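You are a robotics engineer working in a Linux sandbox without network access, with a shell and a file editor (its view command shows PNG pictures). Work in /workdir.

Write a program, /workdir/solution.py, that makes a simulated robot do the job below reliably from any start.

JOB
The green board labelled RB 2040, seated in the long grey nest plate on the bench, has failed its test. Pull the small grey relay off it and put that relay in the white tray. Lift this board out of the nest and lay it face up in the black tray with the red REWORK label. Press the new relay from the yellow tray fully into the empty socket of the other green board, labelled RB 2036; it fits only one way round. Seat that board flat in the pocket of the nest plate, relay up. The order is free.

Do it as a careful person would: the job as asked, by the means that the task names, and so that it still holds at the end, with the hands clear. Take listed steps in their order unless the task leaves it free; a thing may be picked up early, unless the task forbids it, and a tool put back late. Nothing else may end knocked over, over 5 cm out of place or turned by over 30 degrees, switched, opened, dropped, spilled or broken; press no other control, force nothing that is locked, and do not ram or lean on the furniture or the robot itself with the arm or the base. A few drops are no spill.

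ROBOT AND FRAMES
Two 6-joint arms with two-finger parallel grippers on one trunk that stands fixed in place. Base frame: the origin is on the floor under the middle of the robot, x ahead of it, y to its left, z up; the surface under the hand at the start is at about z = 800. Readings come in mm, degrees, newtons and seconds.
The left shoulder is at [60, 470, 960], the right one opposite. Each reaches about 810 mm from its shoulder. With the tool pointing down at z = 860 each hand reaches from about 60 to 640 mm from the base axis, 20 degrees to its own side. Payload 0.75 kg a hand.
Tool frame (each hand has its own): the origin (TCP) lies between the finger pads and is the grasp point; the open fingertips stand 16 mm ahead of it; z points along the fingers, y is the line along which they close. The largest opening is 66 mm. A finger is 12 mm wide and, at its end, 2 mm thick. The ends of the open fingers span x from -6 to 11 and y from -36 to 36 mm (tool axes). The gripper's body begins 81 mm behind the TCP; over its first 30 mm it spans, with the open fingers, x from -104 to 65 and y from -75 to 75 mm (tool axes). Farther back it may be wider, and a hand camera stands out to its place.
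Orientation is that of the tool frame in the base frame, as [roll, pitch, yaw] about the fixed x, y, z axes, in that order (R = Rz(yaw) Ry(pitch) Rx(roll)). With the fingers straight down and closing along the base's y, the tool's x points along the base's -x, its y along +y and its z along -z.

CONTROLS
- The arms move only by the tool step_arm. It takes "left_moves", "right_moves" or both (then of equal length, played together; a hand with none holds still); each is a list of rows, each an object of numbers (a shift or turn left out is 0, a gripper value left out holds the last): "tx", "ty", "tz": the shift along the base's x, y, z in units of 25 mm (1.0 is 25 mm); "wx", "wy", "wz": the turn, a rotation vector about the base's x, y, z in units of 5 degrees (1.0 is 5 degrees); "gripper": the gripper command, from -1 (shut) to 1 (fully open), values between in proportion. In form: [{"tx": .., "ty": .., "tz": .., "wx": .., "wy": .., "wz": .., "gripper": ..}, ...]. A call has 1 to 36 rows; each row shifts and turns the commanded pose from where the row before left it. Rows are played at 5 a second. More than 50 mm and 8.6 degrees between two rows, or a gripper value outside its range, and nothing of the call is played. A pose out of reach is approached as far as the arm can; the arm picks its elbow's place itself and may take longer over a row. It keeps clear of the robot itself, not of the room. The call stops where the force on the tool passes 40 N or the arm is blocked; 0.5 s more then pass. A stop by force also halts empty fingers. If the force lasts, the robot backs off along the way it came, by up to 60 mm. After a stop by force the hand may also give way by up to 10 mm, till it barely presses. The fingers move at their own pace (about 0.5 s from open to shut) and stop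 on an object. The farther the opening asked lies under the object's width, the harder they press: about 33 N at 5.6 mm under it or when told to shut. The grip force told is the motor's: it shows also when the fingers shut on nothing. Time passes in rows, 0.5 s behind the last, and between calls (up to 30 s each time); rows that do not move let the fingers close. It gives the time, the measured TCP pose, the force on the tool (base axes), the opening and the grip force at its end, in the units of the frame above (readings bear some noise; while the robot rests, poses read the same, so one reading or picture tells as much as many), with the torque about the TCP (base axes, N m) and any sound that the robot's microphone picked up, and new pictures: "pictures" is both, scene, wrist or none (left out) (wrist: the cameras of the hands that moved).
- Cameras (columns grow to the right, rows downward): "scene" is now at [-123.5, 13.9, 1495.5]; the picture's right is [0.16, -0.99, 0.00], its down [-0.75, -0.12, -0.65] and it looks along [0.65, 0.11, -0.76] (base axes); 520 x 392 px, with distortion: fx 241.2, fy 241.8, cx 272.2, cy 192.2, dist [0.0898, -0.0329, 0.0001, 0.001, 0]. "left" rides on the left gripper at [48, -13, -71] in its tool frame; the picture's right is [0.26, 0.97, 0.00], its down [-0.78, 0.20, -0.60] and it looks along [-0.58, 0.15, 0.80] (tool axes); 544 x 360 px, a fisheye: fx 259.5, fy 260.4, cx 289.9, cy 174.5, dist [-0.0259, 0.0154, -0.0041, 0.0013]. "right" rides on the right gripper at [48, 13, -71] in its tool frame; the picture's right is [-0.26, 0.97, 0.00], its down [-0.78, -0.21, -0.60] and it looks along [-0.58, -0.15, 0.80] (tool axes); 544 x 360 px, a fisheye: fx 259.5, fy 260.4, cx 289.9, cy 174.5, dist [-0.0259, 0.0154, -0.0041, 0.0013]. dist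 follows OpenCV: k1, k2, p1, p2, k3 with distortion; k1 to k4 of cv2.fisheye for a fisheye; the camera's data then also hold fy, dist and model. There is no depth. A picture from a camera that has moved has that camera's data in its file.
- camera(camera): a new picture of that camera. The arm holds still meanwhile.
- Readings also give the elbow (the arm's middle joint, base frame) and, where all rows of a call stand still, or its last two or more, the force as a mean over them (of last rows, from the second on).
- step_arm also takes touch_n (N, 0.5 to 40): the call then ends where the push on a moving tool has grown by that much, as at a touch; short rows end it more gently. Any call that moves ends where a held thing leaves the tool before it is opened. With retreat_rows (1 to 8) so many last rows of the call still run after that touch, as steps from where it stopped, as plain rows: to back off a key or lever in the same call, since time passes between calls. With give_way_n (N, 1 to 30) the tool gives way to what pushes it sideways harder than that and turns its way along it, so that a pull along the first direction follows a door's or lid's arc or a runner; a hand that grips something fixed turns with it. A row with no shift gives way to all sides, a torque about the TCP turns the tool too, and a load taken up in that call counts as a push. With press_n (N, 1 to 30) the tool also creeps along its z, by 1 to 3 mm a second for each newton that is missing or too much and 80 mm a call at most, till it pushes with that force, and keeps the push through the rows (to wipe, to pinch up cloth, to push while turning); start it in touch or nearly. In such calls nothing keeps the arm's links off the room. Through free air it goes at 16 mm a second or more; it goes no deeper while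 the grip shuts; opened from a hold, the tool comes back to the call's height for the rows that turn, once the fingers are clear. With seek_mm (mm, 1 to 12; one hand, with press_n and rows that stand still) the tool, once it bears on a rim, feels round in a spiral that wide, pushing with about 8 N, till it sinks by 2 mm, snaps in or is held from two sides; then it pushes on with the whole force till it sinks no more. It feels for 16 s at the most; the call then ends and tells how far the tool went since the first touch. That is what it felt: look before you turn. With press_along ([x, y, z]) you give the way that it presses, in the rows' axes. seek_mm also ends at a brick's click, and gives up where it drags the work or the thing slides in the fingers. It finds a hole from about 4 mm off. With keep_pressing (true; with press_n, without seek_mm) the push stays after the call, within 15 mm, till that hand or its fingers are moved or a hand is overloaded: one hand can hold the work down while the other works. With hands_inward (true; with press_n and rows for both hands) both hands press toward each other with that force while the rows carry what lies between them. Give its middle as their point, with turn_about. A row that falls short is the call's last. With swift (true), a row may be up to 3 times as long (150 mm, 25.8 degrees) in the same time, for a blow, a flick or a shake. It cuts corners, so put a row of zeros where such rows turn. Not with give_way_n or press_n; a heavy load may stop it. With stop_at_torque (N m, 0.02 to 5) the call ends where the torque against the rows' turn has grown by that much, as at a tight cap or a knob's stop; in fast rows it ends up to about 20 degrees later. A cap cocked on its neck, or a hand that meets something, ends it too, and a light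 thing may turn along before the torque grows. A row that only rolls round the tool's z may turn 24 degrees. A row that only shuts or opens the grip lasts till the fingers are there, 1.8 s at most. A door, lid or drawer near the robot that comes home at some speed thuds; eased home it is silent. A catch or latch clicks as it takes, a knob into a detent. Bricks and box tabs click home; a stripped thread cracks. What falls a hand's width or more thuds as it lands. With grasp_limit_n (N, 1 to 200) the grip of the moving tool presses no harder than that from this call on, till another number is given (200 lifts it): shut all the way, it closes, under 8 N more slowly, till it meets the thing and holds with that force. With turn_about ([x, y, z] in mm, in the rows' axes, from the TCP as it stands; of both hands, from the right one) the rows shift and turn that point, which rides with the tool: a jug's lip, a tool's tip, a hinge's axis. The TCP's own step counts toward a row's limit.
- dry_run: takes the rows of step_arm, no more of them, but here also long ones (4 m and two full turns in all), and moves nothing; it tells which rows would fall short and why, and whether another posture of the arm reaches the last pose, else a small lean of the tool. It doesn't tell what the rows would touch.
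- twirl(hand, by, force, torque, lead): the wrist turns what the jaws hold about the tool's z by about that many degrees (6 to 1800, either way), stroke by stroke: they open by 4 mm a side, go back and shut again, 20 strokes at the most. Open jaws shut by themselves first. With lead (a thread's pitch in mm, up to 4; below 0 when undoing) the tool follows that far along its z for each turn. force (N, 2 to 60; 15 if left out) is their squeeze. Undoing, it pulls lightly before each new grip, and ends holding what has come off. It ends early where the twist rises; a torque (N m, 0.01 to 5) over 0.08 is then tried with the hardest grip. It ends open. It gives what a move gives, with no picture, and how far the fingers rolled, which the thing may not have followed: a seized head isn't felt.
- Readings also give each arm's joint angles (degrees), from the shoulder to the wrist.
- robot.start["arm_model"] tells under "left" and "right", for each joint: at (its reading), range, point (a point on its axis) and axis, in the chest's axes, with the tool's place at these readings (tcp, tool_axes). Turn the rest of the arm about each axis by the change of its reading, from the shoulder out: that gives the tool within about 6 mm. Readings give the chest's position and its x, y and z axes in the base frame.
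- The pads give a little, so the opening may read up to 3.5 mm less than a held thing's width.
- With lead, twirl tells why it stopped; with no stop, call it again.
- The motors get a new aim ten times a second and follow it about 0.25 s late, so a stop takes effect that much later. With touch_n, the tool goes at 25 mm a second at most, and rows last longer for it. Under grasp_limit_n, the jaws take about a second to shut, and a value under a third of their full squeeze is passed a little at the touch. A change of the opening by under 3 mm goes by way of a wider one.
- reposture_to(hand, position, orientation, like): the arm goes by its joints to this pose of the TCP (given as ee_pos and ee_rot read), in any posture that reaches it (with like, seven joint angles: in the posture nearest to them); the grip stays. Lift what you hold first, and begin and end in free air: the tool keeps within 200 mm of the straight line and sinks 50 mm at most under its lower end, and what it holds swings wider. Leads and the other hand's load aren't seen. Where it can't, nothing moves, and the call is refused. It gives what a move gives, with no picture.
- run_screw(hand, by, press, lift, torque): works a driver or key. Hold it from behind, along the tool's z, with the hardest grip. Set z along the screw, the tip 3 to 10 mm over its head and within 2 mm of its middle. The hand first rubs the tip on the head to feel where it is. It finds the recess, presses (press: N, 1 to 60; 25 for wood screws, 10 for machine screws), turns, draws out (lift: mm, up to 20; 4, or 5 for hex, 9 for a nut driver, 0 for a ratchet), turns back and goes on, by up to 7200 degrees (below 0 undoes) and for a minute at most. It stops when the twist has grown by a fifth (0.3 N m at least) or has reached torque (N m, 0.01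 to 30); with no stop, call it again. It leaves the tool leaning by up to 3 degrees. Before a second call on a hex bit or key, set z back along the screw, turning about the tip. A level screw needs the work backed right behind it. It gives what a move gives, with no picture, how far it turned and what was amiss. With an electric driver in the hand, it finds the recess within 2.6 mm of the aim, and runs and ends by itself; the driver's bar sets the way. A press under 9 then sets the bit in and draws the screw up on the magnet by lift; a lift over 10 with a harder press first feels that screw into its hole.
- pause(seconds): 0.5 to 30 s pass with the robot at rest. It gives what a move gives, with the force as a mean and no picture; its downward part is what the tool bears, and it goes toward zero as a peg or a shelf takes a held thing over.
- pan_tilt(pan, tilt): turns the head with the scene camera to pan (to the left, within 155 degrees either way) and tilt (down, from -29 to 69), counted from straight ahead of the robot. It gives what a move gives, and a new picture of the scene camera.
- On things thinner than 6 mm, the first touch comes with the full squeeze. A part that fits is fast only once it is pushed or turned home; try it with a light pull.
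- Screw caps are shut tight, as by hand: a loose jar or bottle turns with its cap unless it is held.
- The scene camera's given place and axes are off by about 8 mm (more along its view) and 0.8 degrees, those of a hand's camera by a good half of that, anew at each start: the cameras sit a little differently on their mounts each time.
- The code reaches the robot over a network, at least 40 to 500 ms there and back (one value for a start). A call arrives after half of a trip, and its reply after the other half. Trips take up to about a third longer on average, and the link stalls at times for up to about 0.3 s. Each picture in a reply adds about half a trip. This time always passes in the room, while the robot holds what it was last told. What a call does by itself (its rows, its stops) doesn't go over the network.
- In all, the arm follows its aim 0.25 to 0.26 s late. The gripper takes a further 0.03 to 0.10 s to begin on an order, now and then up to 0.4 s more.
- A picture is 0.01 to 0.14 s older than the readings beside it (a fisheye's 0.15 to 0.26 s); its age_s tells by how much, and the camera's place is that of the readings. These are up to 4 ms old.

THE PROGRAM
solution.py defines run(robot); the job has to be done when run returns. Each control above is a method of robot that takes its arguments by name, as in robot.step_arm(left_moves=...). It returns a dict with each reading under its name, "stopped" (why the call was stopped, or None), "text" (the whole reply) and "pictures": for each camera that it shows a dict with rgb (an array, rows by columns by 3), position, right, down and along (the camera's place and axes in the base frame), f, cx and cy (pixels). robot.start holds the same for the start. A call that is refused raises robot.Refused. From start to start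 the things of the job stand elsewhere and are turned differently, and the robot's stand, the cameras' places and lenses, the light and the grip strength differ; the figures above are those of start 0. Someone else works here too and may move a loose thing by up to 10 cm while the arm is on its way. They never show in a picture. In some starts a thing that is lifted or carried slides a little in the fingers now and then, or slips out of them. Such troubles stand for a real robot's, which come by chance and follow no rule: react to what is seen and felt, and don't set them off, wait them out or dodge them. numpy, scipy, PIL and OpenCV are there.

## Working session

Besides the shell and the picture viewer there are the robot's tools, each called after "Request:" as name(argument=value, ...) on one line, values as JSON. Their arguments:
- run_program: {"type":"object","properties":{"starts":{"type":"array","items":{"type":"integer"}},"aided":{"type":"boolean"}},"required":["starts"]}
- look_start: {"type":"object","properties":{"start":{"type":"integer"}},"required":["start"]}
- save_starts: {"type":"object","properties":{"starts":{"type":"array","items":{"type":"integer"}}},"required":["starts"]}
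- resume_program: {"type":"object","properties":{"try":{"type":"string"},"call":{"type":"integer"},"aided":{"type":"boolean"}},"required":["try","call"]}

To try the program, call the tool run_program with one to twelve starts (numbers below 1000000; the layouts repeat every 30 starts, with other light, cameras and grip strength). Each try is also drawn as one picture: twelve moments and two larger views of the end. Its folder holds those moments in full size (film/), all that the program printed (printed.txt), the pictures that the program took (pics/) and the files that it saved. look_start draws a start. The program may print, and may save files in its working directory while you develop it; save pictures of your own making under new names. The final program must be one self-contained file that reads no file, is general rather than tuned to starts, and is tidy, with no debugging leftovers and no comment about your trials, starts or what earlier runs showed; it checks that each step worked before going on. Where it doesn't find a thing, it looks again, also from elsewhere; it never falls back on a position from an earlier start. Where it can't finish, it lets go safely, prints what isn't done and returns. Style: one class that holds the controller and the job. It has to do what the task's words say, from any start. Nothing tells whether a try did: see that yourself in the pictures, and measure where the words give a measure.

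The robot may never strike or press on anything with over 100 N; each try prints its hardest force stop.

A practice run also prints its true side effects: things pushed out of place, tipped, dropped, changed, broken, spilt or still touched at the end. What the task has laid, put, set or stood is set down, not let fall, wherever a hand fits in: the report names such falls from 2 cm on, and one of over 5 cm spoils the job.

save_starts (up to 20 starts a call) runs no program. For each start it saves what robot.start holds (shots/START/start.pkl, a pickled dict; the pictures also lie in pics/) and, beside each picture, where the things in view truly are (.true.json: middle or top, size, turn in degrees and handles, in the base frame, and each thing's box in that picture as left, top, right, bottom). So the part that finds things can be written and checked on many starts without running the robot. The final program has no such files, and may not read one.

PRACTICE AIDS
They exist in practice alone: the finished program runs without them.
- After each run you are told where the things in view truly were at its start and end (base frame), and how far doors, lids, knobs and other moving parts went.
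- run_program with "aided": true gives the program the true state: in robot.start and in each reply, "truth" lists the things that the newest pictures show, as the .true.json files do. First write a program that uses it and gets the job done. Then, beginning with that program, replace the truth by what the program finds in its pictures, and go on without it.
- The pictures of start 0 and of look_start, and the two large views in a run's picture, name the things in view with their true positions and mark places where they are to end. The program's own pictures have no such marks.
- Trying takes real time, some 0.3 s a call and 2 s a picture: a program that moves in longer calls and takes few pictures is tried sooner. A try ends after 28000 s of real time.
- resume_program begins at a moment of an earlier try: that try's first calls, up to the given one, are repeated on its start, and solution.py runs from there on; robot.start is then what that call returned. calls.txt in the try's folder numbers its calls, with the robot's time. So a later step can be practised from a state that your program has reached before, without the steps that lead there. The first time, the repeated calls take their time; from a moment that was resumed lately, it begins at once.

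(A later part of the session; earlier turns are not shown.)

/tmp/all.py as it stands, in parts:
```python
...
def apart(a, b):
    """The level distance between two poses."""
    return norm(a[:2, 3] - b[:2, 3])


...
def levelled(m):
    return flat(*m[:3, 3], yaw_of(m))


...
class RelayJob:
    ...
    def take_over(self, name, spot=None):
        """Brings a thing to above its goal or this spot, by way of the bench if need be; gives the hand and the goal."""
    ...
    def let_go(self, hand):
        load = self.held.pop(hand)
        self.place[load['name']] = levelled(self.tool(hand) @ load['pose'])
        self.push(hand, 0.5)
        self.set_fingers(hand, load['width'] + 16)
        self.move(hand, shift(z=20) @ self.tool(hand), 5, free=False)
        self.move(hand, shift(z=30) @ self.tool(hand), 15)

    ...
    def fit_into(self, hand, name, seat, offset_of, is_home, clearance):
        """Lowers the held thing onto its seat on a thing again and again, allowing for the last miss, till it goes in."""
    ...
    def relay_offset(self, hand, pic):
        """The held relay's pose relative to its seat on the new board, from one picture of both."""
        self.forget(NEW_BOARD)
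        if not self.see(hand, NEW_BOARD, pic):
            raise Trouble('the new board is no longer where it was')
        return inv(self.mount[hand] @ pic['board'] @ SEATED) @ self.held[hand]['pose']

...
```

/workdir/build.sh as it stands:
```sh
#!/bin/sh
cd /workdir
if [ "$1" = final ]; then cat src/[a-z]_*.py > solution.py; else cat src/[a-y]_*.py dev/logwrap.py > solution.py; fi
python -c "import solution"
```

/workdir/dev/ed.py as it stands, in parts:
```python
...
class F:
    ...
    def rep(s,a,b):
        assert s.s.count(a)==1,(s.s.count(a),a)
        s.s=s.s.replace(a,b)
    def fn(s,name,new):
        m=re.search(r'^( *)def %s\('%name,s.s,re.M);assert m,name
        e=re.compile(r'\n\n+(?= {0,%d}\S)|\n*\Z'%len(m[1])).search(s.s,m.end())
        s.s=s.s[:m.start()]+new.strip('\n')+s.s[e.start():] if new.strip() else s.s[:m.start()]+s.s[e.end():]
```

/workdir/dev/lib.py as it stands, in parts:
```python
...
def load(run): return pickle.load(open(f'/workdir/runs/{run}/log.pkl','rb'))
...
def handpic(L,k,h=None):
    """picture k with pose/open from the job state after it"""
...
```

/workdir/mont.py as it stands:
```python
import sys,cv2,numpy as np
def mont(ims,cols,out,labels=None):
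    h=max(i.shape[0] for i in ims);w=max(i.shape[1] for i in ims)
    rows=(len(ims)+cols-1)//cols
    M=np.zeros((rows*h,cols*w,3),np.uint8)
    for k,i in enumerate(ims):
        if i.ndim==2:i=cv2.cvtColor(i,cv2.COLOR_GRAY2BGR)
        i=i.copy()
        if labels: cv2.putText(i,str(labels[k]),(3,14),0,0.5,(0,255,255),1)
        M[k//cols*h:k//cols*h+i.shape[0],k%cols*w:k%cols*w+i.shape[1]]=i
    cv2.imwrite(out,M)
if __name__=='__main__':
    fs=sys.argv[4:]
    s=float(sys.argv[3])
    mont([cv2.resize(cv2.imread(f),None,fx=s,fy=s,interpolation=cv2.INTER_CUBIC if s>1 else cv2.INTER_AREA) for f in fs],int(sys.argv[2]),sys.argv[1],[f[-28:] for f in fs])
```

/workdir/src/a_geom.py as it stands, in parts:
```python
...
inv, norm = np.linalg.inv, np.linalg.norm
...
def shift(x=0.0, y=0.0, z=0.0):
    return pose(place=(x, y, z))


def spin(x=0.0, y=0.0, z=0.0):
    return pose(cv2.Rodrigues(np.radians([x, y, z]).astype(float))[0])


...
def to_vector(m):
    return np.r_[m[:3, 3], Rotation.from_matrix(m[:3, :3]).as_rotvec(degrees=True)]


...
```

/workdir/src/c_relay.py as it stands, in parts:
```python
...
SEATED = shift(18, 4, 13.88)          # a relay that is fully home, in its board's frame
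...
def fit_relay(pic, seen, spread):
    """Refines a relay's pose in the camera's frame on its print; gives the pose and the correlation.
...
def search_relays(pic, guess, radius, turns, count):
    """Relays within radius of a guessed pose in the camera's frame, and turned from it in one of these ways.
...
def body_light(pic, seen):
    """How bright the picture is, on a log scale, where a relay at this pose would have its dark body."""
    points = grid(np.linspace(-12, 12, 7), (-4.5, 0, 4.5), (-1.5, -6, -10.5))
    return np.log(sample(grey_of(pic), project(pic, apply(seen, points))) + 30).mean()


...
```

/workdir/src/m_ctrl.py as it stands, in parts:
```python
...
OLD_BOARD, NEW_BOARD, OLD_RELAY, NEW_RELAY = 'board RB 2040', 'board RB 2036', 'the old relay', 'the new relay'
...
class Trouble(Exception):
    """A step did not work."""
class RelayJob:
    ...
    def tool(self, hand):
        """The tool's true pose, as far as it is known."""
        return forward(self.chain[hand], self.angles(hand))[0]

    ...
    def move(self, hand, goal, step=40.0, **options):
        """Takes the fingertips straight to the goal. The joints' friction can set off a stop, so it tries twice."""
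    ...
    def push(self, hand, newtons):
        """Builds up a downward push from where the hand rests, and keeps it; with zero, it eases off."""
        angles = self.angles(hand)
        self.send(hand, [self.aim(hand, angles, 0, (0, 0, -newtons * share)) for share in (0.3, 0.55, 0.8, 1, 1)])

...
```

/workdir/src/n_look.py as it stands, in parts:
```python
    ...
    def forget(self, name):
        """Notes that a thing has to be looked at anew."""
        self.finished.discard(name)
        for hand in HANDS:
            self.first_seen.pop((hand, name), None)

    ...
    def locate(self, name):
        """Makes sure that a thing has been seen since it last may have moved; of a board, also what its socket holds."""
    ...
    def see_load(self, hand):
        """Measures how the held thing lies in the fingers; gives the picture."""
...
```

```bash
cd /workdir/dev; cat > t_roll.py <<'E'
from lib import *
import re
D=[]
for run in sorted(os.listdir('/workdir/runs')):
    if run[:3] not in('016','018','019'):continue
    L=None
    for l in open(f'/workdir/runs/{run}/dbg.txt'):
        m=re.match(r'(\d+) see (left|right) (the \w+ relay) -> (\w+)',l)
        if m:
            L=L or load(run);k=int(m[1]);c=handpic(L,k,m[2])
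            st=c.pop('st')
            if m[3] in st['place']: D.append((run,k,m[3],c,st['place'][m[3]]))
pickle.dump(D,open('relset.pkl','wb'));print(len(D))
E
python t_roll.py
cat > t_roll2.py <<'E'
from lib import *
D=pickle.load(open('relset.pkl','rb'))
for run,k,name,pic,place in D:
    guess=inv(pic['pose'])@levelled(place);out=[]
    t=time.time()
    for roll in (0,30,-30,90,-90):
        f=search_relays(pic,guess,12,[spin(z=yaw)@spin(x=roll) for yaw in range(0,360,5)],4)
        s,m=max(f,key=lambda x:x[1],default=(guess,0))
        out.append('%.3f/%.2f'%(m,body_light(pic,s)))
    print(run,k,name[4:7],int(norm(guess[:3,3])),*out,'%.1f'%(time.time()-t))
E
python t_roll2.py
```

```text
37
016_start0 81 new 130 0.985/4.80 0.946/4.81 0.975/4.85 0.000/4.80 0.000/4.80 1.5
016_start0 83 new 100 0.977/4.62 0.906/4.65 0.960/4.68 0.000/4.62 0.000/4.62 1.5
016_start1 83 new 128 0.974/4.89 0.962/4.91 0.936/4.88 0.000/4.89 0.000/4.89 1.6
016_start1 85 new 95 0.979/4.59 0.965/4.62 0.920/4.62 0.000/4.59 0.000/4.59 1.5
016_start2 83 new 139 0.989/5.05 0.980/5.11 0.947/5.06 0.000/5.05 0.000/5.05 1.5
016_start2 85 new 111 0.983/4.81 0.969/4.88 0.919/4.85 0.000/4.81 0.000/4.81 1.5
016_start3 77 new 141 0.971/4.90 0.957/4.95 0.931/4.91 0.000/4.90 0.000/4.90 1.6
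016_start3 79 new 117 0.981/4.79 0.967/4.85 0.924/4.82 0.000/4.79 0.000/4.79 1.7
016_start4 86 new 133 0.989/4.89 0.981/4.94 0.953/4.87 0.000/4.89 0.000/4.89 1.8
016_start4 88 new 105 0.986/4.75 0.975/4.81 0.929/4.76 0.000/4.75 0.000/4.75 1.7
016_start5 79 new 130 0.984/4.90 0.926/4.87 0.978/4.95 0.000/4.90 0.000/4.90 1.7
016_start5 81 new 103 0.986/4.82 0.880/4.82 0.976/4.87 0.499/4.87 0.437/4.90 2.2
018_start11 87 new 137 0.977/4.82 0.968/4.85 0.949/4.83 0.000/4.82 0.000/4.82 1.9
018_start11 89 new 107 0.974/4.73 0.957/4.78 0.922/4.75 0.000/4.73 0.000/4.73 1.9
018_start12 83 new 133 0.983/4.86 0.975/4.92 0.935/4.86 0.000/4.86 0.000/4.86 1.7
018_start12 85 new 102 0.985/4.80 0.971/4.87 0.907/4.82 0.000/4.80 0.000/4.80 1.7
018_start6 84 new 133 0.985/4.99 0.973/5.05 0.946/5.02 0.000/4.99 0.000/4.99 1.7
018_start6 86 new 106 0.988/4.76 0.969/4.83 0.935/4.81 0.000/4.76 0.000/4.76 1.7
018_start7 79 new 135 0.989/4.91 0.979/4.95 0.953/4.92 0.000/4.91 0.000/4.91 1.8
018_start7 81 new 101 0.988/4.65 0.969/4.71 0.928/4.69 0.000/4.65 0.000/4.65 1.7
018_start8 87 new 133 0.986/4.94 0.978/4.98 0.941/4.93 0.000/4.94 0.000/4.94 1.9
018_start8 89 new 106 0.983/4.94 0.975/5.01 0.905/4.95 0.000/4.94 0.000/4.94 1.8
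018_start9 83 new 138 0.987/5.00 0.976/5.04 0.941/5.00 0.000/5.00 0.000/5.00 1.8
018_start9 85 new 107 0.988/4.87 0.968/4.93 0.931/4.90 0.000/4.87 0.000/4.87 1.7
019_start10 69 old 135 0.977/5.06 0.870/5.05 0.875/5.11 0.455/5.21 0.447/5.18 2.2
019_start10 95 new 135 0.976/5.05 0.963/5.08 0.931/5.06 0.000/5.05 0.000/5.05 1.7
019_start10 97 new 98 0.974/4.85 0.956/4.89 0.903/4.88 0.000/4.85 0.000/4.85 1.6
019_start10 138 new 134 0.981/4.98 0.974/4.93 0.943/4.79 0.000/4.98 0.000/4.98 1.7
019_start10 140 new 99 0.845/4.82 0.813/5.12 0.675/4.57 0.717/5.24 0.624/5.17 2.0
019_start10 153 new 133 0.980/4.96 0.972/4.94 0.936/4.77 0.000/4.96 0.000/4.96 1.6
019_start10 155 new 103 0.976/4.72 0.961/4.72 0.897/4.56 0.000/4.72 0.000/4.72 1.5
019_start13 74 old 140 0.984/4.96 0.973/5.04 0.931/5.01 0.000/4.96 0.000/4.96 1.7
019_start13 97 new 137 0.985/4.91 0.982/4.96 0.943/4.90 0.000/4.91 0.000/4.91 1.7
019_start13 99 new 107 0.987/4.78 0.981/4.84 0.908/4.80 0.000/4.78 0.000/4.78 1.7
019_start4 93 old 132 0.989/4.87 0.912/4.98 0.859/4.98 0.273/5.05 0.354/5.49 2.3
019_start4 115 new 136 0.987/4.92 0.978/4.98 0.958/4.92 0.000/4.92 0.000/4.92 1.7
019_start4 117 new 105 0.986/4.74 0.976/4.80 0.933/4.75 0.000/4.74 0.000/4.74 1.6
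```

```bash
cd /workdir/dev; cat > t_load.py <<'E'
from lib import *
import re
D=[]
for run in sorted(os.listdir('/workdir/runs')):
    if run[:3] not in('015','016','018','019'):continue
    L=None
    for l in open(f'/workdir/runs/{run}/dbg.txt'):
        m=re.match(r'(\d+) see_load (left|right)',l)
        if m:
            L=L or load(run);k=int(m[1]);h=m[2];st=pickle.loads(L[k]['state'])
            if st['held'][h]['name']!=NEW_RELAY: continue
            c=handpic(L,k,h);c.pop('st')
            here=c['pose']@inv(st['mount'][h])@st['held'][h]['pose']
            T=[t for o in L[k-1:k+1] for t in o.get('truth') or [] if t['name']=='plug-in relay' and norm(here[:3,3]-t['centre'])<30]
            D.append((run,k,c,st['mount'][h],st['held'][h]['pose'],T[-1]['tilt'] if T else -1))
pickle.dump(D,open('loadset.pkl','wb'));print(len(D))
E
python t_load.py
cat > t_load2.py <<'E'
from lib import *
D=pickle.load(open('loadset.pkl','rb'))
last=None
for run,k,pic,mount,P,tilt in D:
    guess=inv(mount)@P
    s,m=max(search_relays(pic,guess,8,[spin(z=y) for y in range(-10,11,5)],2),key=lambda x:x[1],default=(guess,0))
    ax=abs(P[1,:3])
    s2,m2=fit_relay(pic,s,[3,3,3,*(0.05+15*ax[:2]),5])
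    if run!=last: print();print(run,end=' ')
    last=run
    print('| %d t%g %.3f %+.4f p%.1f y%.1f'%(k,tilt,m,m2-m,to_vector(inv(s)@s2)[3:]@ax,(mount@s2)[1,3]),end=' ')
E
python t_load2.py; sed -n '/^def solve/,/^def /p' ../src/a_geom.py
```

```text
117

015_start0 | 87 t0 0.964 +0.0009 p-3.0 y-0.0 | 89 t0 0.959 +0.0004 p-2.3 y-0.0 | 91 t0 0.962 +0.0006 p-2.8 y-0.0 | 93 t0 0.962 +0.0006 p-2.8 y-0.0 | 95 t0 0.963 +0.0007 p-2.8 y-0.0 | 97 t0 0.964 +0.0008 p-3.0 y-0.0 | 100 t1 0.959 +0.0007 p-2.6 y-0.0 | 102 t0 0.964 +0.0008 p-2.8 y-0.0 | 104 t1 0.965 +0.0008 p-2.9 y-0.0 | 108 t1 0.962 +0.0007 p-2.8 y-0.0 
015_start19 | 151 t1 0.969 -0.0002 p-2.5 y0.1 | 153 t1 0.970 -0.0001 p-2.3 y0.1 | 155 t0 0.971 +0.0000 p-1.6 y0.1 | 157 t1 0.970 -0.0000 p-2.5 y0.1 | 159 t0 0.971 -0.0000 p-1.9 y0.1 | 161 t0 0.971 +0.0001 p-1.7 y0.1 | 164 t0 0.972 +0.0000 p-1.0 y0.1 | 168 t0 0.973 -0.0001 p-1.2 y0.1 
015_start3 | 88 t2 0.952 +0.0004 p4.2 y-0.2 | 90 t1 0.954 +0.0004 p4.5 y-0.2 | 92 t0 0.956 +0.0004 p4.5 y-0.2 | 94 t0 0.955 +0.0004 p4.4 y-0.2 | 96 t1 0.956 +0.0003 p4.3 y-0.2 | 98 t0 0.955 +0.0004 p4.4 y-0.2 | 100 t0 0.953 +0.0003 p4.7 y-0.2 | 104 t1 0.956 +0.0002 p4.1 y-0.2 
016_start0 | 88 t1 0.966 +0.0001 p-1.9 y-0.0 | 90 t1 0.965 +0.0002 p-2.1 y-0.0 | 92 t0 0.966 +0.0004 p-2.3 y-0.0 | 94 t0 0.968 +0.0003 p-2.3 y-0.0 | 96 t0 0.967 +0.0004 p-2.4 y-0.0 | 100 t1 0.967 +0.0004 p-2.2 y-0.0 
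016_start1 | 91 t0 0.947 +0.0005 p0.1 y0.1 | 93 t1 0.945 +0.0002 p-0.5 y0.1 | 95 t1 0.947 +0.0002 p-0.3 y0.1 | 97 t1 0.947 +0.0001 p-0.6 y0.1 | 99 t0 0.947 +0.0002 p-0.3 y0.1 | 101 t1 0.948 +0.0001 p-0.4 y0.1 | 104 t0 0.948 +0.0002 p-0.5 y0.1 | 108 t0 0.946 +0.0002 p-0.0 y0.1 
016_start2 | 91 t1 0.972 +0.0000 p3.5 y-0.0 | 93 t0 0.974 +0.0001 p3.5 y-0.0 | 95 t0 0.973 +0.0001 p3.4 y-0.0 | 97 t0 0.974 +0.0001 p3.5 y-0.1 | 101 t0 0.973 +0.0001 p3.8 y-0.1 
016_start3 | 86 t2 0.960 +0.0000 p4.3 y-0.2 | 88 t0 0.960 +0.0002 p4.5 y-0.2 | 90 t0 0.960 +0.0002 p4.6 y-0.2 | 92 t1 0.961 +0.0001 p4.3 y-0.2 | 94 t0 0.961 +0.0001 p4.4 y-0.2 | 96 t1 0.962 +0.0000 p4.2 y-0.2 | 100 t0 0.959 +0.0004 p5.6 y-0.2 
016_start4 | 94 t0 0.974 +0.0001 p0.5 y-0.0 | 96 t1 0.973 +0.0001 p0.8 y-0.0 | 98 t0 0.973 +0.0001 p0.8 y-0.0 | 100 t1 0.973 +0.0001 p0.8 y-0.0 | 102 t0 0.973 +0.0001 p0.7 y-0.0 | 104 t0 0.974 +0.0001 p0.7 y-0.0 | 106 t0 0.973 +0.0001 p0.8 y-0.0 | 110 t0 0.973 +0.0001 p1.0 y-0.0 
016_start5 | 86 t0 0.965 +0.0002 p-2.6 y-0.1 | 88 t0 0.964 +0.0004 p-2.3 y-0.0 | 90 t0 0.963 +0.0005 p-2.6 y-0.1 | 92 t0 0.964 +0.0004 p-2.4 y-0.1 | 94 t1 0.963 +0.0002 p-2.1 y-0.0 | 96 t0 0.963 +0.0004 p-2.3 y-0.0 | 99 t1 0.965 +0.0004 p-2.6 y-0.1 | 101 t0 0.963 +0.0003 p-2.2 y-0.0 | 103 t0 0.963 +0.0003 p-2.4 y-0.1 | 105 t0 0.963 +0.0004 p-2.4 y-0.1 | 107 t0 0.964 +0.0003 p-2.4 y-0.1 | 109 t0 0.963 +0.0003 p-2.4 y-0.1 | 111 t1 0.963 +0.0003 p-2.2 y-0.0 | 115 t0 0.964 +0.0002 p-2.5 y-0.1 
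018_start11 | 94 t0 0.956 +0.0004 p-0.2 y0.0 | 96 t0 0.956 +0.0001 p-0.2 y0.1 | 99 t1 0.957 +0.0001 p-0.3 y0.0 | 102 t1 0.957 +0.0001 p-0.3 y0.1 | 105 t0 0.956 +0.0001 p-0.2 y0.0 | 109 t0 0.957 +0.0001 p-0.4 y0.0 
018_start12 | 91 t1 0.958 +0.0001 p2.7 y-0.1 | 93 t0 0.959 +0.0003 p2.7 y-0.1 | 96 t0 0.958 +0.0004 p2.8 y-0.2 | 100 t0 0.959 +0.0004 p2.8 y-0.1 
018_start6 | 91 t1 0.972 +0.0002 p2.5 y-0.0 | 93 t0 0.973 +0.0002 p2.3 y-0.0 | 96 t0 0.974 +0.0002 p2.2 y-0.0 | 100 t0 0.974 +0.0002 p2.5 y-0.0 
018_start7 | 87 t1 0.975 +0.0001 p1.5 y-0.0 | 89 t1 0.977 +0.0001 p1.4 y0.0 | 92 t7 0.973 +0.0063 p8.5 y-0.0 | 96 t2 0.974 +0.0013 p4.2 y-0.0 
018_start8 | 94 t0 0.942 -0.0003 p1.1 y0.0 | 96 t0 0.940 -0.0002 p1.5 y-0.0 | 99 t0 0.941 -0.0002 p1.5 y0.0 | 103 t0 0.942 -0.0002 p1.1 y0.0 
018_start9 | 91 t2 0.963 +0.0001 p0.6 y0.0 | 93 t1 0.963 +0.0001 p0.3 y0.1 | 96 t0 0.960 +0.0000 p0.3 y0.1 | 100 t0 0.962 +0.0001 p0.3 y0.1 
019_start10 | 104 t0 0.963 +0.0002 p0.6 y0.1 | 106 t0 0.964 +0.0002 p0.6 y0.1 | 109 t8 0.957 +0.0088 p7.0 y0.2 | 113 t5 0.960 +0.0055 p5.6 y0.1 | 161 t0 0.967 +0.0003 p0.2 y0.1 | 163 t0 0.967 +0.0001 p0.1 y0.1 | 166 t0 0.966 +0.0001 p0.3 y0.1 | 170 t0 0.965 +0.0001 p0.3 y0.1 
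019_start13 | 107 t1 0.976 -0.0003 p-0.6 y0.2 | 109 t1 0.975 -0.0000 p-0.7 y0.2 | 112 t1 0.975 +0.0000 p-0.8 y0.2 | 115 t1 0.976 +0.0000 p-1.0 y0.2 | 119 t1 0.975 -0.0000 p-0.6 y0.2 
019_start4 | 123 t2 0.978 +0.0000 p0.8 y-0.0 | 125 t1 0.976 +0.0000 p0.5 y-0.0 | 128 t1 0.976 +0.0000 p0.3 y-0.0 | 132 t1 0.975 +0.0000 p0.6 y-0.0 def solve(residuals, size, scale=None, prior=None, rounds=4):
    """Gauss-Newton from zero; residuals beyond scale count less, the prior's count in full."""
    x = np.zeros(size)

    def both(v):
        return np.r_[residuals(v), prior(v)] if prior else residuals(v)

    for _ in range(rounds):
        r = both(x)
        weight = np.ones(len(r))
        if scale:
            count = len(r) - (len(prior(x)) if prior else 0)
            weight[:count] = 1 / np.sqrt(scale ** 2 + r[:count] ** 2)
        slopes = np.stack([(both(x + 1e-3 * e) - r) / 1e-3 for e in np.eye(size)], 1) * weight[:, None]
        x -= np.linalg.solve(slopes.T @ slopes + 1e-6 * np.eye(size), slopes.T @ (r * weight))
    return x


# ---------------------------------------------------------------- cameras

def project(pic, points):
```

```bash
cd /workdir/dev; cat ed.py; python - <<'E'
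from ed import F
with F('look') as f:
    f.rep('''            best = 0.8
            for pivot in (0, 8, -8, 16, -16, 26, -26):
                turns = [spin(z=yaw) @ spin(*pivot * load['pose'][1, :3]) for yaw in range(-10, 11, 5)]
                for seen, match in search_relays(pic, guess, 8, turns, 2):
                    if match - 0.02 * bool(pivot) > best:
                        best, pic['relay'] = match - 0.02 * bool(pivot), seen
            load['pose'] = self.mount[hand] @ pic.get('relay', guess)
''','''            axis, best = load['pose'][1, :3], (0.8, guess)          # a relay may pivot between the pads
            for pivot in (0, 10, -10, 20, -20, 30, -30):
                turns = [spin(z=yaw) @ spin(*pivot * axis) for yaw in range(-10, 11, 5)]
                for seen, match in search_relays(pic, guess, 8, turns, 2):
                    pivoted, better = fit_relay(pic, seen, [3, 3, 3, *0.05 + 15 * abs(axis[:2]), 5])
                    best = max(best, (match, seen), (better - 0.003, pivoted), key=lambda fit: fit[0])
                if best[0] > 0.93:
                    break
            load['pose'] = self.mount[hand] @ best[1]
''')
    f.rep('''            found = [relay for roll in rolls for relay in
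                     search_relays(pic, about, radius, [spin(z=yaw) @ spin(x=roll) for yaw in range(0, 360, 5)], 3 + radius // 10)]
            found = [(match - 0.2 * body_light(pic, seen), pic['pose'] @ seen) for seen, match in found if match > 0.86]
            found = [(score, relay) for score, relay in found if all(apart(relay, other) > 12 for other in others)]
            return max(found, key=lambda relay: relay[0], default=(0, None))[1]
''','''            found = []
            for roll in rolls:
                turns = [spin(z=yaw) @ spin(x=roll) for yaw in range(0, 360, 5)]
                for seen, match in search_relays(pic, about, radius, turns, 3 + radius // 10):
                    relay = pic['pose'] @ seen
                    if match > 0.86 and all(apart(relay, other) > 12 for other in others):
                        found.append((match - 0.2 * body_light(pic, seen) - 0.05 * bool(roll % 90), relay))
            return max(found, key=lambda relay: relay[0], default=(0, None))[1]
''')
with F('job') as f:
    f.fn('fit_new_relay','''    def press_home(self, hand, offset):
        """Presses the relay down if it has entered the socket, and tells whether it then stands a light pull."""
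        if offset[2, 3] > 1.6:
            return False
        self.push(hand, 10)
        self.push(hand, 0)
        self.move(hand, shift(z=8) @ self.tool(hand), 3, free=False)
        return self.relay_offset(hand, self.see_load(hand))[2, 3] < 2.5

    def fit_new_relay(self):
        self.locate(NEW_BOARD)
        if NEW_BOARD in self.plugged:
            return
        hand, _ = self.take_over(NEW_RELAY)
        self.fit_into(hand, NEW_BOARD, SEATED, self.relay_offset, lambda offset: self.press_home(hand, offset), 0.6)
        self.move(hand, shift(z=-10) @ self.tool(hand), 3, free=False)
        self.let_go(hand)
        self.forget(NEW_BOARD)
        self.locate(NEW_BOARD)
        if NEW_BOARD not in self.plugged:
            raise Trouble('the new relay is not fully home')
''')
E
cd ..; grep -n "pic\['relay'\]\|'relay' in\|get('relay'" src/*.py; ./build.sh
```

```text
import re
class F:
    def __init__(s,n):
        import glob
        s.p=glob.glob(f'/workdir/src/*_{n}.py')[0];s.s=open(s.p).read()
    def __enter__(s): return s
    def __exit__(s,t,*a):
        if t is None: open(s.p,'w').write(s.s)
    def rep(s,a,b):
        assert s.s.count(a)==1,(s.s.count(a),a)
        s.s=s.s.replace(a,b)
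    def fn(s,name,new):
        m=re.search(r'^( *)def %s\('%name,s.s,re.M);assert m,name
        e=re.compile(r'\n\n+(?= {0,%d}\S)|\n*\Z'%len(m[1])).search(s.s,m.end())
        s.s=s.s[:m.start()]+new.strip('\n')+s.s[e.start():] if new.strip() else s.s[:m.start()]+s.s[e.end():]
```

Request:
run_program(starts=[14,15,16,17,18,19,1], aided=true)

```text
start 14: the program ran to its end; ended at 423 s after 152 calls; force stops 0; side effects: none; picture: runs/020_start14/film.png
truly, at the start (base frame, mm): relay board middle [500.0, 101.0, 816.0], turned 90.0 degrees; plug-in relay middle [496.0, 119.0, 820.0], turned 90.0 degrees; weighing tray middle [315.0, 96.0, 817.0], turned -178.0 degrees; rework tray top [283.0, -189.0, 804.0], turned -92.0 degrees; empty-socket board middle [274.0, 246.0, 806.0], turned 131.0 degrees; grey nest pocket top [500.0, 101.0, 809.0], turned 90.0 degrees; plug-in relay middle [445.0, 356.0, 810.0], turned 90.0 degrees; relay tray middle [430.0, 381.0, 809.0], turned 90.0 degrees; rework tray middle [283.0, -189.0, 811.0], turned -92.0 degrees; start button middle [555.0, 497.0, 860.0], slid to -0.0 (shut 0.0, open 4.0); nest plate middle [500.0, 71.0, 812.0], turned 90.0 degrees; reset button middle [555.0, 555.0, 860.0], slid to -0.0 (shut 0.0, open 4.0); emergency stop button middle [620.0, 505.0, 878.0], slid to 0.0 (shut 0.0, open 8.0); mode dial middle [580.0, 630.0, 864.0], turned to 0.0 degrees (shut 0.0, open 120.0)
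truly, at the end (base frame, mm): relay board middle [271.0, -198.0, 810.0], turned 91.0 degrees; plug-in relay middle [305.0, 101.0, 810.0], turned 90.0 degrees; weighing tray middle [315.0, 96.0, 817.0], turned -178.0 degrees; rework tray top [283.0, -189.0, 804.0], turned -92.0 degrees; empty-socket board middle [501.0, 100.0, 816.0], turned 90.0 degrees; grey nest pocket top [500.0, 101.0, 809.0], turned 90.0 degrees; relay tray middle [430.0, 381.0, 809.0], turned 90.0 degrees; lid valve lever middle [552.0, -495.0, 896.0], turned to -25.0 degrees (shut -25.0, open 25.0); start button middle [555.0, 497.0, 860.0], slid to -0.0 (shut 0.0, open 4.0); rework tray middle [283.0, -189.0, 811.0], turned -92.0 degrees; reset button middle [555.0, 555.0, 860.0], slid to -0.0 (shut 0.0, open 4.0); emergency stop button middle [620.0, 505.0, 878.0], slid to 0.0 (shut 0.0, open 8.0); mode dial middle [580.0, 630.0, 864.0], turned to 0.0 degrees (shut 0.0, open 120.0); tool drawer middle [408.0, -460.0, 617.0], slid to 0.0 (shut 0.0, open 380.0); tester power switch middle [580.0, 698.0, 864.0], turned to 60.0 degrees (shut 0.0, open 60.0)
truly, parts that move: start button slides from 0 (shut) to 4 (open) mm: -0 at the start, -0 to -0 on the way, -0 at the end; reset button slides from 0 (shut) to 4 (open) mm: -0 at the start, -0 to -0 on the way, -0 at the end; emergency stop button slides from 0 (shut) to 8 (open) mm: 0 at the start, 0 to 0 on the way, 0 at the end; mode dial turns from 0 (shut) to 120 (open) degrees: 0 at the start, 0 to 0 on the way, 0 at the end; tester power switch turns from 0 (shut) to 60 (open) degrees: 60 at the start, 60 to 60 on the way, 60 at the end; tool drawer slides from 0 (shut) to 380 (open) mm: 0 at the start, 0 to 0 on the way, 0 at the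 end; lid valve lever turns from -25 (shut) to 25 (open) degrees: -25 at the start, -25 to -25 on the way, -25 at the end; acrylic lid turns from 0 (shut) to 80 (open) degrees: -0 at the start, -0 to -0 on the way, -0 at the end
Done: putting the old relay in the white tray
Done: laying board RB 2040 in the black tray
Done: pressing the new relay into board RB 2036
Done: seating board RB 2036 in the nest

start 15: the program ran to its end; ended at 490 s after 178 calls; force stops 0; side effects: none; picture: runs/020_start15/film.png
truly, at the start (base frame, mm): relay board middle [500.0, -161.0, 816.0], turned 90.0 degrees; plug-in relay middle [496.0, -143.0, 820.0], turned 90.0 degrees; weighing tray middle [317.0, -123.0, 817.0], turned -91.0 degrees; rework tray top [330.0, -381.0, 804.0], turned 90.0 degrees; empty-socket board middle [300.0, 41.0, 806.0], turned -74.0 degrees; grey nest pocket top [500.0, -161.0, 809.0], turned 90.0 degrees; plug-in relay middle [445.0, 94.0, 810.0], turned 90.0 degrees; relay tray middle [430.0, 119.0, 809.0], turned 90.0 degrees; rework tray middle [330.0, -381.0, 811.0], turned 90.0 degrees; lid valve lever middle [552.0, -495.0, 896.0], turned to -25.0 degrees (shut -25.0, open 25.0); nest plate middle [500.0, -191.0, 812.0], turned 90.0 degrees
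truly, at the end (base frame, mm): relay board middle [323.0, -384.0, 810.0], turned -89.0 degrees; plug-in relay middle [314.0, -129.0, 810.0], turned -164.0 degrees; weighing tray middle [318.0, -122.0, 817.0], turned -91.0 degrees; rework tray top [330.0, -381.0, 804.0], turned 90.0 degrees; empty-socket board middle [500.0, -161.0, 816.0], turned 90.0 degrees; grey nest pocket top [500.0, -161.0, 809.0], turned 90.0 degrees; rework tray middle [330.0, -381.0, 811.0], turned 90.0 degrees; lid valve lever middle [552.0, -495.0, 896.0], turned to -25.0 degrees (shut -25.0, open 25.0); start button middle [555.0, 497.0, 860.0], slid to -0.0 (shut 0.0, open 4.0); reset button middle [555.0, 555.0, 860.0], slid to -0.0 (shut 0.0, open 4.0); emergency stop button middle [620.0, 505.0, 878.0], slid to 0.0 (shut 0.0, open 8.0); mode dial middle [580.0, 630.0, 864.0], turned to 0.0 degrees (shut 0.0, open 120.0); nest plate middle [500.0, -191.0, 812.0], turned 90.0 degrees; tool drawer middle [408.0, -460.0, 617.0], slid to 0.0 (shut 0.0, open 380.0); grey nest probes middle [498.0, -161.0, 808.0], slid to -0.0 (shut 0.0, open 2.0); relay tray middle [430.0, 119.0, 809.0], turned 90.0 degrees
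truly, parts that move: lid valve lever turns from -25 (shut) to 25 (open) degrees: -25 at the start, -25 to -25 on the way, -25 at the end; emergency stop button slides from 0 (shut) to 8 (open) mm: 0 at the start, 0 to 0 on the way, 0 at the end; tool drawer slides from 0 (shut) to 380 (open) mm: 0 at the start, 0 to 0 on the way, 0 at the end; start button slides from 0 (shut) to 4 (open) mm: -0 at the start, -0 to -0 on the way, -0 at the end; reset button slides from 0 (shut) to 4 (open) mm: -0 at the start, -0 to -0 on the way, -0 at the end; acrylic lid turns from 0 (shut) to 80 (open) degrees: -0 at the start, -0 to -0 on the way, -0 at the end; inner clamp bar turns from 0 (shut) to 88 (open) degrees: 0 at the start, 0 to 0 on the way, 0 at the end; inner toggle clamp turns from 0 (shut) to 58 (open) degrees: -0 at the start, -0 to -0 on the way, -0 at the end
Done: putting the old relay in the white tray
Done: laying board RB 2040 in the black tray
Done: pressing the new relay into board RB 2036
Done: seating board RB 2036 in the nest

start 16: the program ran to its end; ended at 555 s after 182 calls; force stops 0; side effects: none; picture: runs/020_start16/film.png
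truly, at the start (base frame, mm): relay board middle [500.0, 24.0, 816.0], turned 90.0 degrees; plug-in relay middle [496.0, 42.0, 820.0], turned 90.0 degrees; weighing tray middle [320.0, 24.0, 817.0], turned 90.0 degrees; rework tray top [299.0, -237.0, 804.0], turned -93.0 degrees; empty-socket board middle [295.0, 278.0, 806.0], turned 1.0 degrees; grey nest pocket top [500.0, 24.0, 809.0], turned 90.0 degrees; rework tray middle [299.0, -237.0, 811.0], turned -93.0 degrees; plug-in relay middle [445.0, 279.0, 810.0], turned 90.0 degrees; relay tray middle [430.0, 304.0, 809.0], turned 90.0 degrees; nest plate middle [500.0, -6.0, 812.0], turned 90.0 degrees; start button middle [555.0, 447.0, 860.0], slid to -0.0 (shut 0.0, open 4.0)
truly, at the end (base frame, mm): relay board middle [306.0, -246.0, 810.0], turned 85.0 degrees; plug-in relay middle [328.0, 21.0, 810.0], turned 89.0 degrees; weighing tray middle [320.0, 24.0, 817.0], turned 90.0 degrees; rework tray top [299.0, -237.0, 804.0], turned -93.0 degrees; empty-socket board middle [501.0, 25.0, 816.0], turned 90.0 degrees; grey nest pocket top [500.0, 24.0, 809.0], turned 90.0 degrees; rework tray middle [299.0, -237.0, 811.0], turned -93.0 degrees; relay tray middle [430.0, 304.0, 809.0], turned 90.0 degrees; lid valve lever middle [552.0, -545.0, 896.0], turned to -25.0 degrees (shut -25.0, open 25.0); start button middle [555.0, 447.0, 860.0], slid to -0.0 (shut 0.0, open 4.0); reset button middle [555.0, 505.0, 860.0], slid to -0.0 (shut 0.0, open 4.0); mode dial middle [580.0, 580.0, 864.0], turned to 0.0 degrees (shut 0.0, open 120.0); emergency stop button middle [620.0, 455.0, 878.0], slid to 0.0 (shut 0.0, open 8.0); tester power switch middle [580.0, 648.0, 864.0], turned to 60.0 degrees (shut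 0.0, open 60.0); tool drawer middle [408.0, -510.0, 617.0], slid to 0.0 (shut 0.0, open 380.0)
truly, parts that move: start button slides from 0 (shut) to 4 (open) mm: -0 at the start, -0 to -0 on the way, -0 at the end; reset button slides from 0 (shut) to 4 (open) mm: -0 at the start, -0 to -0 on the way, -0 at the end; mode dial turns from 0 (shut) to 120 (open) degrees: 0 at the start, 0 to 0 on the way, 0 at the end; emergency stop button slides from 0 (shut) to 8 (open) mm: 0 at the start, 0 to 0 on the way, 0 at the end; tester power switch turns from 0 (shut) to 60 (open) degrees: 60 at the start, 60 to 60 on the way, 60 at the end; lid valve lever turns from -25 (shut) to 25 (open) degrees: -25 at the start, -25 to -25 on the way, -25 at the end; tool drawer slides from 0 (shut) to 380 (open) mm: 0 at the start, 0 to 0 on the way, 0 at the end; acrylic lid turns from 0 (shut) to 80 (open) degrees: -0 at the start, -0 to -0 on the way, -0 at the end
Done: putting the old relay in the white tray
Done: laying board RB 2040 in the black tray
Done: pressing the new relay into board RB 2036
Done: seating board RB 2036 in the nest

start 17: the program ran to its end; ended at 538 s after 190 calls; force stops 0; side effects: none; picture: runs/020_start17/film.png
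truly, at the start (base frame, mm): relay board middle [500.0, -114.0, 816.0], turned 90.0 degrees; plug-in relay middle [496.0, -96.0, 820.0], turned 90.0 degrees; weighing tray middle [313.0, -92.0, 817.0], turned -79.0 degrees; rework tray top [330.0, -334.0, 804.0], turned 90.0 degrees; empty-socket board middle [274.0, 150.0, 806.0], turned 48.0 degrees; grey nest pocket top [500.0, -114.0, 809.0], turned 90.0 degrees; plug-in relay middle [445.0, 141.0, 810.0], turned 90.0 degrees; relay tray middle [430.0, 166.0, 809.0], turned 90.0 degrees; nest plate middle [500.0, -144.0, 812.0], turned 90.0 degrees; rework tray middle [330.0, -334.0, 811.0], turned 90.0 degrees; lid valve lever middle [552.0, -445.0, 896.0], turned to -25.0 degrees (shut -25.0, open 25.0)
truly, at the end (base frame, mm): relay board middle [332.0, -293.0, 810.0], turned 89.0 degrees; plug-in relay middle [315.0, -74.0, 810.0], turned 102.0 degrees; weighing tray middle [313.0, -92.0, 817.0], turned -79.0 degrees; rework tray top [329.0, -334.0, 804.0], turned 90.0 degrees; empty-socket board middle [499.0, -114.0, 816.0], turned 90.0 degrees; grey nest pocket top [499.0, -114.0, 809.0], turned 90.0 degrees; rework tray middle [329.0, -334.0, 811.0], turned 90.0 degrees; lid valve lever middle [552.0, -445.0, 896.0], turned to -25.0 degrees (shut -25.0, open 25.0); start button middle [555.0, 547.0, 860.0], slid to -0.0 (shut 0.0, open 4.0); reset button middle [555.0, 605.0, 860.0], slid to -0.0 (shut 0.0, open 4.0); relay tray middle [430.0, 166.0, 809.0], turned 90.0 degrees; emergency stop button middle [620.0, 555.0, 878.0], slid to 0.0 (shut 0.0, open 8.0); mode dial middle [580.0, 680.0, 864.0], turned to 0.0 degrees (shut 0.0, open 120.0); tool drawer middle [408.0, -410.0, 617.0],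 slid to 0.0 (shut 0.0, open 380.0); nest plate middle [499.0, -144.0, 812.0], turned 90.0 degrees
truly, parts that move: lid valve lever turns from -25 (shut) to 25 (open) degrees: -25 at the start, -25 to -25 on the way, -25 at the end; emergency stop button slides from 0 (shut) to 8 (open) mm: 0 at the start, 0 to 0 on the way, 0 at the end; tool drawer slides from 0 (shut) to 380 (open) mm: 0 at the start, 0 to 0 on the way, 0 at the end; start button slides from 0 (shut) to 4 (open) mm: -0 at the start, -0 to -0 on the way, -0 at the end; reset button slides from 0 (shut) to 4 (open) mm: -0 at the start, -0 to -0 on the way, -0 at the end; mode dial turns from 0 (shut) to 120 (open) degrees: 0 at the start, 0 to 0 on the way, 0 at the end; acrylic lid turns from 0 (shut) to 80 (open) degrees: -0 at the start, -0 to -0 on the way, -0 at the end; inner clamp bar turns from 0 (shut) to 88 (open) degrees: 0 at the start, 0 to 0 on the way, 0 at the end
Done: putting the old relay in the white tray
Done: laying board RB 2040 in the black tray
Done: pressing the new relay into board RB 2036
Done: seating board RB 2036 in the nest

start 18: the program ran to its end; ended at 822 s after 250 calls; force stops 0; side effects: none; picture: runs/020_start18/film.png
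truly, at the start (base frame, mm): relay board middle [500.0, 108.0, 816.0], turned 90.0 degrees; plug-in relay middle [496.0, 126.0, 820.0], turned 90.0 degrees; weighing tray middle [295.0, 118.0, 817.0], turned -164.0 degrees; rework tray top [330.0, -112.0, 804.0], turned 90.0 degrees; empty-socket board middle [272.0, 280.0, 806.0], turned -106.0 degrees; grey nest pocket top [500.0, 108.0, 809.0], turned 90.0 degrees; plug-in relay middle [445.0, 363.0, 810.0], turned 90.0 degrees; relay tray middle [430.0, 388.0, 809.0], turned 90.0 degrees; rework tray middle [330.0, -112.0, 811.0], turned 90.0 degrees; start button middle [555.0, 547.0, 860.0], slid to -0.0 (shut 0.0, open 4.0); emergency stop button middle [620.0, 555.0, 878.0], slid to 0.0 (shut 0.0, open 8.0); reset button middle [555.0, 605.0, 860.0], slid to -0.0 (shut 0.0, open 4.0); nest plate middle [500.0, 78.0, 812.0], turned 90.0 degrees; mode dial middle [580.0, 680.0, 864.0], turned to 0.0 degrees (shut 0.0, open 120.0); tester power switch middle [580.0, 748.0, 864.0], turned to 60.0 degrees (shut 0.0, open 60.0)
truly, at the end (base frame, mm): relay board middle [332.0, -92.0, 810.0], turned -86.0 degrees; plug-in relay middle [295.0, 103.0, 810.0], turned -105.0 degrees; weighing tray middle [295.0, 118.0, 817.0], turned -164.0 degrees; rework tray top [330.0, -112.0, 804.0], turned 90.0 degrees; empty-socket board middle [505.0, 108.0, 816.0], turned 90.0 degrees; grey nest pocket top [504.0, 108.0, 809.0], turned 90.0 degrees; relay tray middle [430.0, 388.0, 809.0], turned 90.0 degrees; lid valve lever middle [552.0, -445.0, 896.0], turned to -25.0 degrees (shut -25.0, open 25.0); reset button middle [555.0, 605.0, 860.0], slid to -0.0 (shut 0.0, open 4.0); emergency stop button middle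 [620.0, 555.0, 878.0], slid to 0.0 (shut 0.0, open 8.0); rework tray middle [330.0, -112.0, 811.0], turned 90.0 degrees; mode dial middle [580.0, 680.0, 864.0], turned to 0.0 degrees (shut 0.0, open 120.0); tool drawer middle [408.0, -410.0, 617.0], slid to 0.0 (shut 0.0, open 380.0)
truly, parts that move: start button slides from 0 (shut) to 4 (open) mm: -0 at the start, -0 to -0 on the way, -0 at the end; emergency stop button slides from 0 (shut) to 8 (open) mm: 0 at the start, 0 to 0 on the way, 0 at the end; reset button slides from 0 (shut) to 4 (open) mm: -0 at the start, -0 to -0 on the way, -0 at the end; mode dial turns from 0 (shut) to 120 (open) degrees: 0 at the start, 0 to 0 on the way, 0 at the end; tester power switch turns from 0 (shut) to 60 (open) degrees: 60 at the start, 60 to 60 on the way, 60 at the end; lid valve lever turns from -25 (shut) to 25 (open) degrees: -25 at the start, -25 to -25 on the way, -25 at the end; tool drawer slides from 0 (shut) to 380 (open) mm: 0 at the start, 0 to 0 on the way, 0 at the end; acrylic lid turns from 0 (shut) to 80 (open) degrees: -0 at the start, -0 to -0 on the way, -0 at the end
Trouble: board RB 2040 slipped out of the left hand
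Trouble: the right hand does not get down to the old board
Done: putting the old relay in the white tray
Done: laying board RB 2040 in the black tray
Done: pressing the new relay into board RB 2036
Done: seating board RB 2036 in the nest

start 19: the program ran to its end; ended at 513 s after 177 calls; force stops 0; side effects: none; picture: runs/020_start19/film.png
truly, at the start (base frame, mm): relay board middle [500.0, -180.0, 816.0], turned 90.0 degrees; plug-in relay middle [496.0, -162.0, 820.0], turned 90.0 degrees; weighing tray middle [303.0, -167.0, 817.0], turned -6.0 degrees; rework tray top [287.0, -403.0, 804.0], turned -88.0 degrees; empty-socket board middle [295.0, 42.0, 806.0], turned 141.0 degrees; grey nest pocket top [500.0, -180.0, 809.0], turned 90.0 degrees; plug-in relay middle [445.0, 75.0, 810.0], turned 90.0 degrees; relay tray middle [430.0, 100.0, 809.0], turned 90.0 degrees; rework tray middle [287.0, -403.0, 811.0], turned -88.0 degrees; nest plate middle [500.0, -210.0, 812.0], turned 90.0 degrees; lid valve lever middle [552.0, -545.0, 896.0], turned to -25.0 degrees (shut -25.0, open 25.0)
truly, at the end (base frame, mm): relay board middle [287.0, -411.0, 810.0], turned 94.0 degrees; plug-in relay middle [307.0, -158.0, 810.0], turned -171.0 degrees; weighing tray middle [304.0, -165.0, 817.0], turned -6.0 degrees; rework tray top [287.0, -403.0, 804.0], turned -88.0 degrees; empty-socket board middle [501.0, -181.0, 816.0], turned 90.0 degrees; grey nest pocket top [500.0, -180.0, 809.0], turned 90.0 degrees; rework tray middle [287.0, -403.0, 811.0], turned -88.0 degrees; start button middle [555.0, 447.0, 860.0], slid to -0.0 (shut 0.0, open 4.0); lid valve lever middle [552.0, -545.0, 896.0], turned to -25.0 degrees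 (shut -25.0, open 25.0); reset button middle [555.0, 505.0, 860.0], slid to -0.0 (shut 0.0, open 4.0); mode dial middle [580.0, 580.0, 864.0], turned to 0.0 degrees (shut 0.0, open 120.0); emergency stop button middle [620.0, 455.0, 878.0], slid to 0.0 (shut 0.0, open 8.0); nest plate middle [500.0, -210.0, 812.0], turned 90.0 degrees; tester power switch middle [580.0, 648.0, 864.0], turned to 60.0 degrees (shut 0.0, open 60.0); grey nest probes middle [498.0, -180.0, 808.0], slid to -0.0 (shut 0.0, open 2.0); plug-in relay middle [497.0, -163.0, 820.0], turned 90.0 degrees
truly, parts that move: lid valve lever turns from -25 (shut) to 25 (open) degrees: -25 at the start, -25 to -25 on the way, -25 at the end; start button slides from 0 (shut) to 4 (open) mm: -0 at the start, -0 to -0 on the way, -0 at the end; reset button slides from 0 (shut) to 4 (open) mm: -0 at the start, -0 to -0 on the way, -0 at the end; mode dial turns from 0 (shut) to 120 (open) degrees: 0 at the start, 0 to 0 on the way, 0 at the end; emergency stop button slides from 0 (shut) to 8 (open) mm: 0 at the start, 0 to 0 on the way, 0 at the end; tester power switch turns from 0 (shut) to 60 (open) degrees: 60 at the start, 60 to 60 on the way, 60 at the end; tool drawer slides from 0 (shut) to 380 (open) mm: 0 at the start, 0 to 0 on the way, 0 at the end; acrylic lid turns from 0 (shut) to 80 (open) degrees: -0 at the start, -0 to -0 on the way, -0 at the end
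Done: putting the old relay in the white tray
Done: laying board RB 2040 in the black tray
Done: pressing the new relay into board RB 2036
Done: seating board RB 2036 in the nest

start 1: the program ran to its end; ended at 446 s after 166 calls; force stops 0; side effects: none; picture: runs/020_start1/film.png
truly, at the start (base frame, mm): relay board middle [548.0, 60.0, 816.0], turned 90.0 degrees; plug-in relay middle [544.0, 78.0, 820.0], turned 90.0 degrees; weighing tray middle [362.0, 81.0, 817.0], turned 95.0 degrees; rework tray top [352.0, -192.0, 804.0], turned 84.0 degrees; empty-socket board middle [341.0, 270.0, 806.0], turned 53.0 degrees; grey nest pocket top [548.0, 60.0, 809.0], turned 90.0 degrees; plug-in relay middle [493.0, 315.0, 810.0], turned 90.0 degrees; relay tray middle [478.0, 340.0, 809.0], turned 90.0 degrees; rework tray middle [352.0, -192.0, 811.0], turned 84.0 degrees; start button middle [555.0, 547.0, 860.0], slid to -0.0 (shut 0.0, open 4.0); nest plate middle [548.0, 30.0, 812.0], turned 90.0 degrees; reset button middle [555.0, 605.0, 860.0], slid to -0.0 (shut 0.0, open 4.0)
truly, at the end (base frame, mm): relay board middle [359.0, -152.0, 810.0], turned 84.0 degrees; plug-in relay middle [363.0, 71.0, 810.0], turned 96.0 degrees; weighing tray middle [362.0, 81.0, 817.0], turned 95.0 degrees; rework tray top [352.0, -192.0, 804.0], turned 84.0 degrees; empty-socket board middle [547.0, 60.0, 816.0], turned 90.0 degrees; grey nest pocket top [547.0, 61.0, 809.0], turned 90.0 degrees; lid valve lever middle [552.0, -445.0, 896.0], turned to -25.0 degrees (shut -25.0, open 25.0); relay tray middle [478.0, 340.0, 809.0], turned 90.0 degrees; start button middle [555.0, 547.0, 860.0], slid to -0.0 (shut 0.0, open 4.0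); rework tray middle [352.0, -192.0, 811.0], turned 84.0 degrees; reset button middle [555.0, 605.0, 860.0], slid to -0.0 (shut 0.0, open 4.0); emergency stop button middle [620.0, 555.0, 878.0], slid to 0.0 (shut 0.0, open 8.0); mode dial middle [580.0, 680.0, 864.0], turned to 0.0 degrees (shut 0.0, open 120.0); tool drawer middle [408.0, -410.0, 617.0], slid to 0.0 (shut 0.0, open 380.0)
truly, parts that move: start button slides from 0 (shut) to 4 (open) mm: -0 at the start, -0 to -0 on the way, -0 at the end; reset button slides from 0 (shut) to 4 (open) mm: -0 at the start, -0 to -0 on the way, -0 at the end; mode dial turns from 0 (shut) to 120 (open) degrees: 0 at the start, 0 to 0 on the way, 0 at the end; lid valve lever turns from -25 (shut) to 25 (open) degrees: -25 at the start, -25 to -25 on the way, -25 at the end; tool drawer slides from 0 (shut) to 380 (open) mm: 0 at the start, 0 to 0 on the way, 0 at the end; emergency stop button slides from 0 (shut) to 8 (open) mm: 0 at the start, 0 to 0 on the way, 0 at the end; acrylic lid turns from 0 (shut) to 80 (open) degrees: -0 at the start, -0 to -0 on the way, -0 at the end; outer clamp bar turns from 0 (shut) to 88 (open) degrees: 0 at the start, 0 to 0 on the way, 0 at the end
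Done: putting the old relay in the white tray
Done: laying board RB 2040 in the black tray
Done: pressing the new relay into board RB 2036
Done: seating board RB 2036 in the nest
```

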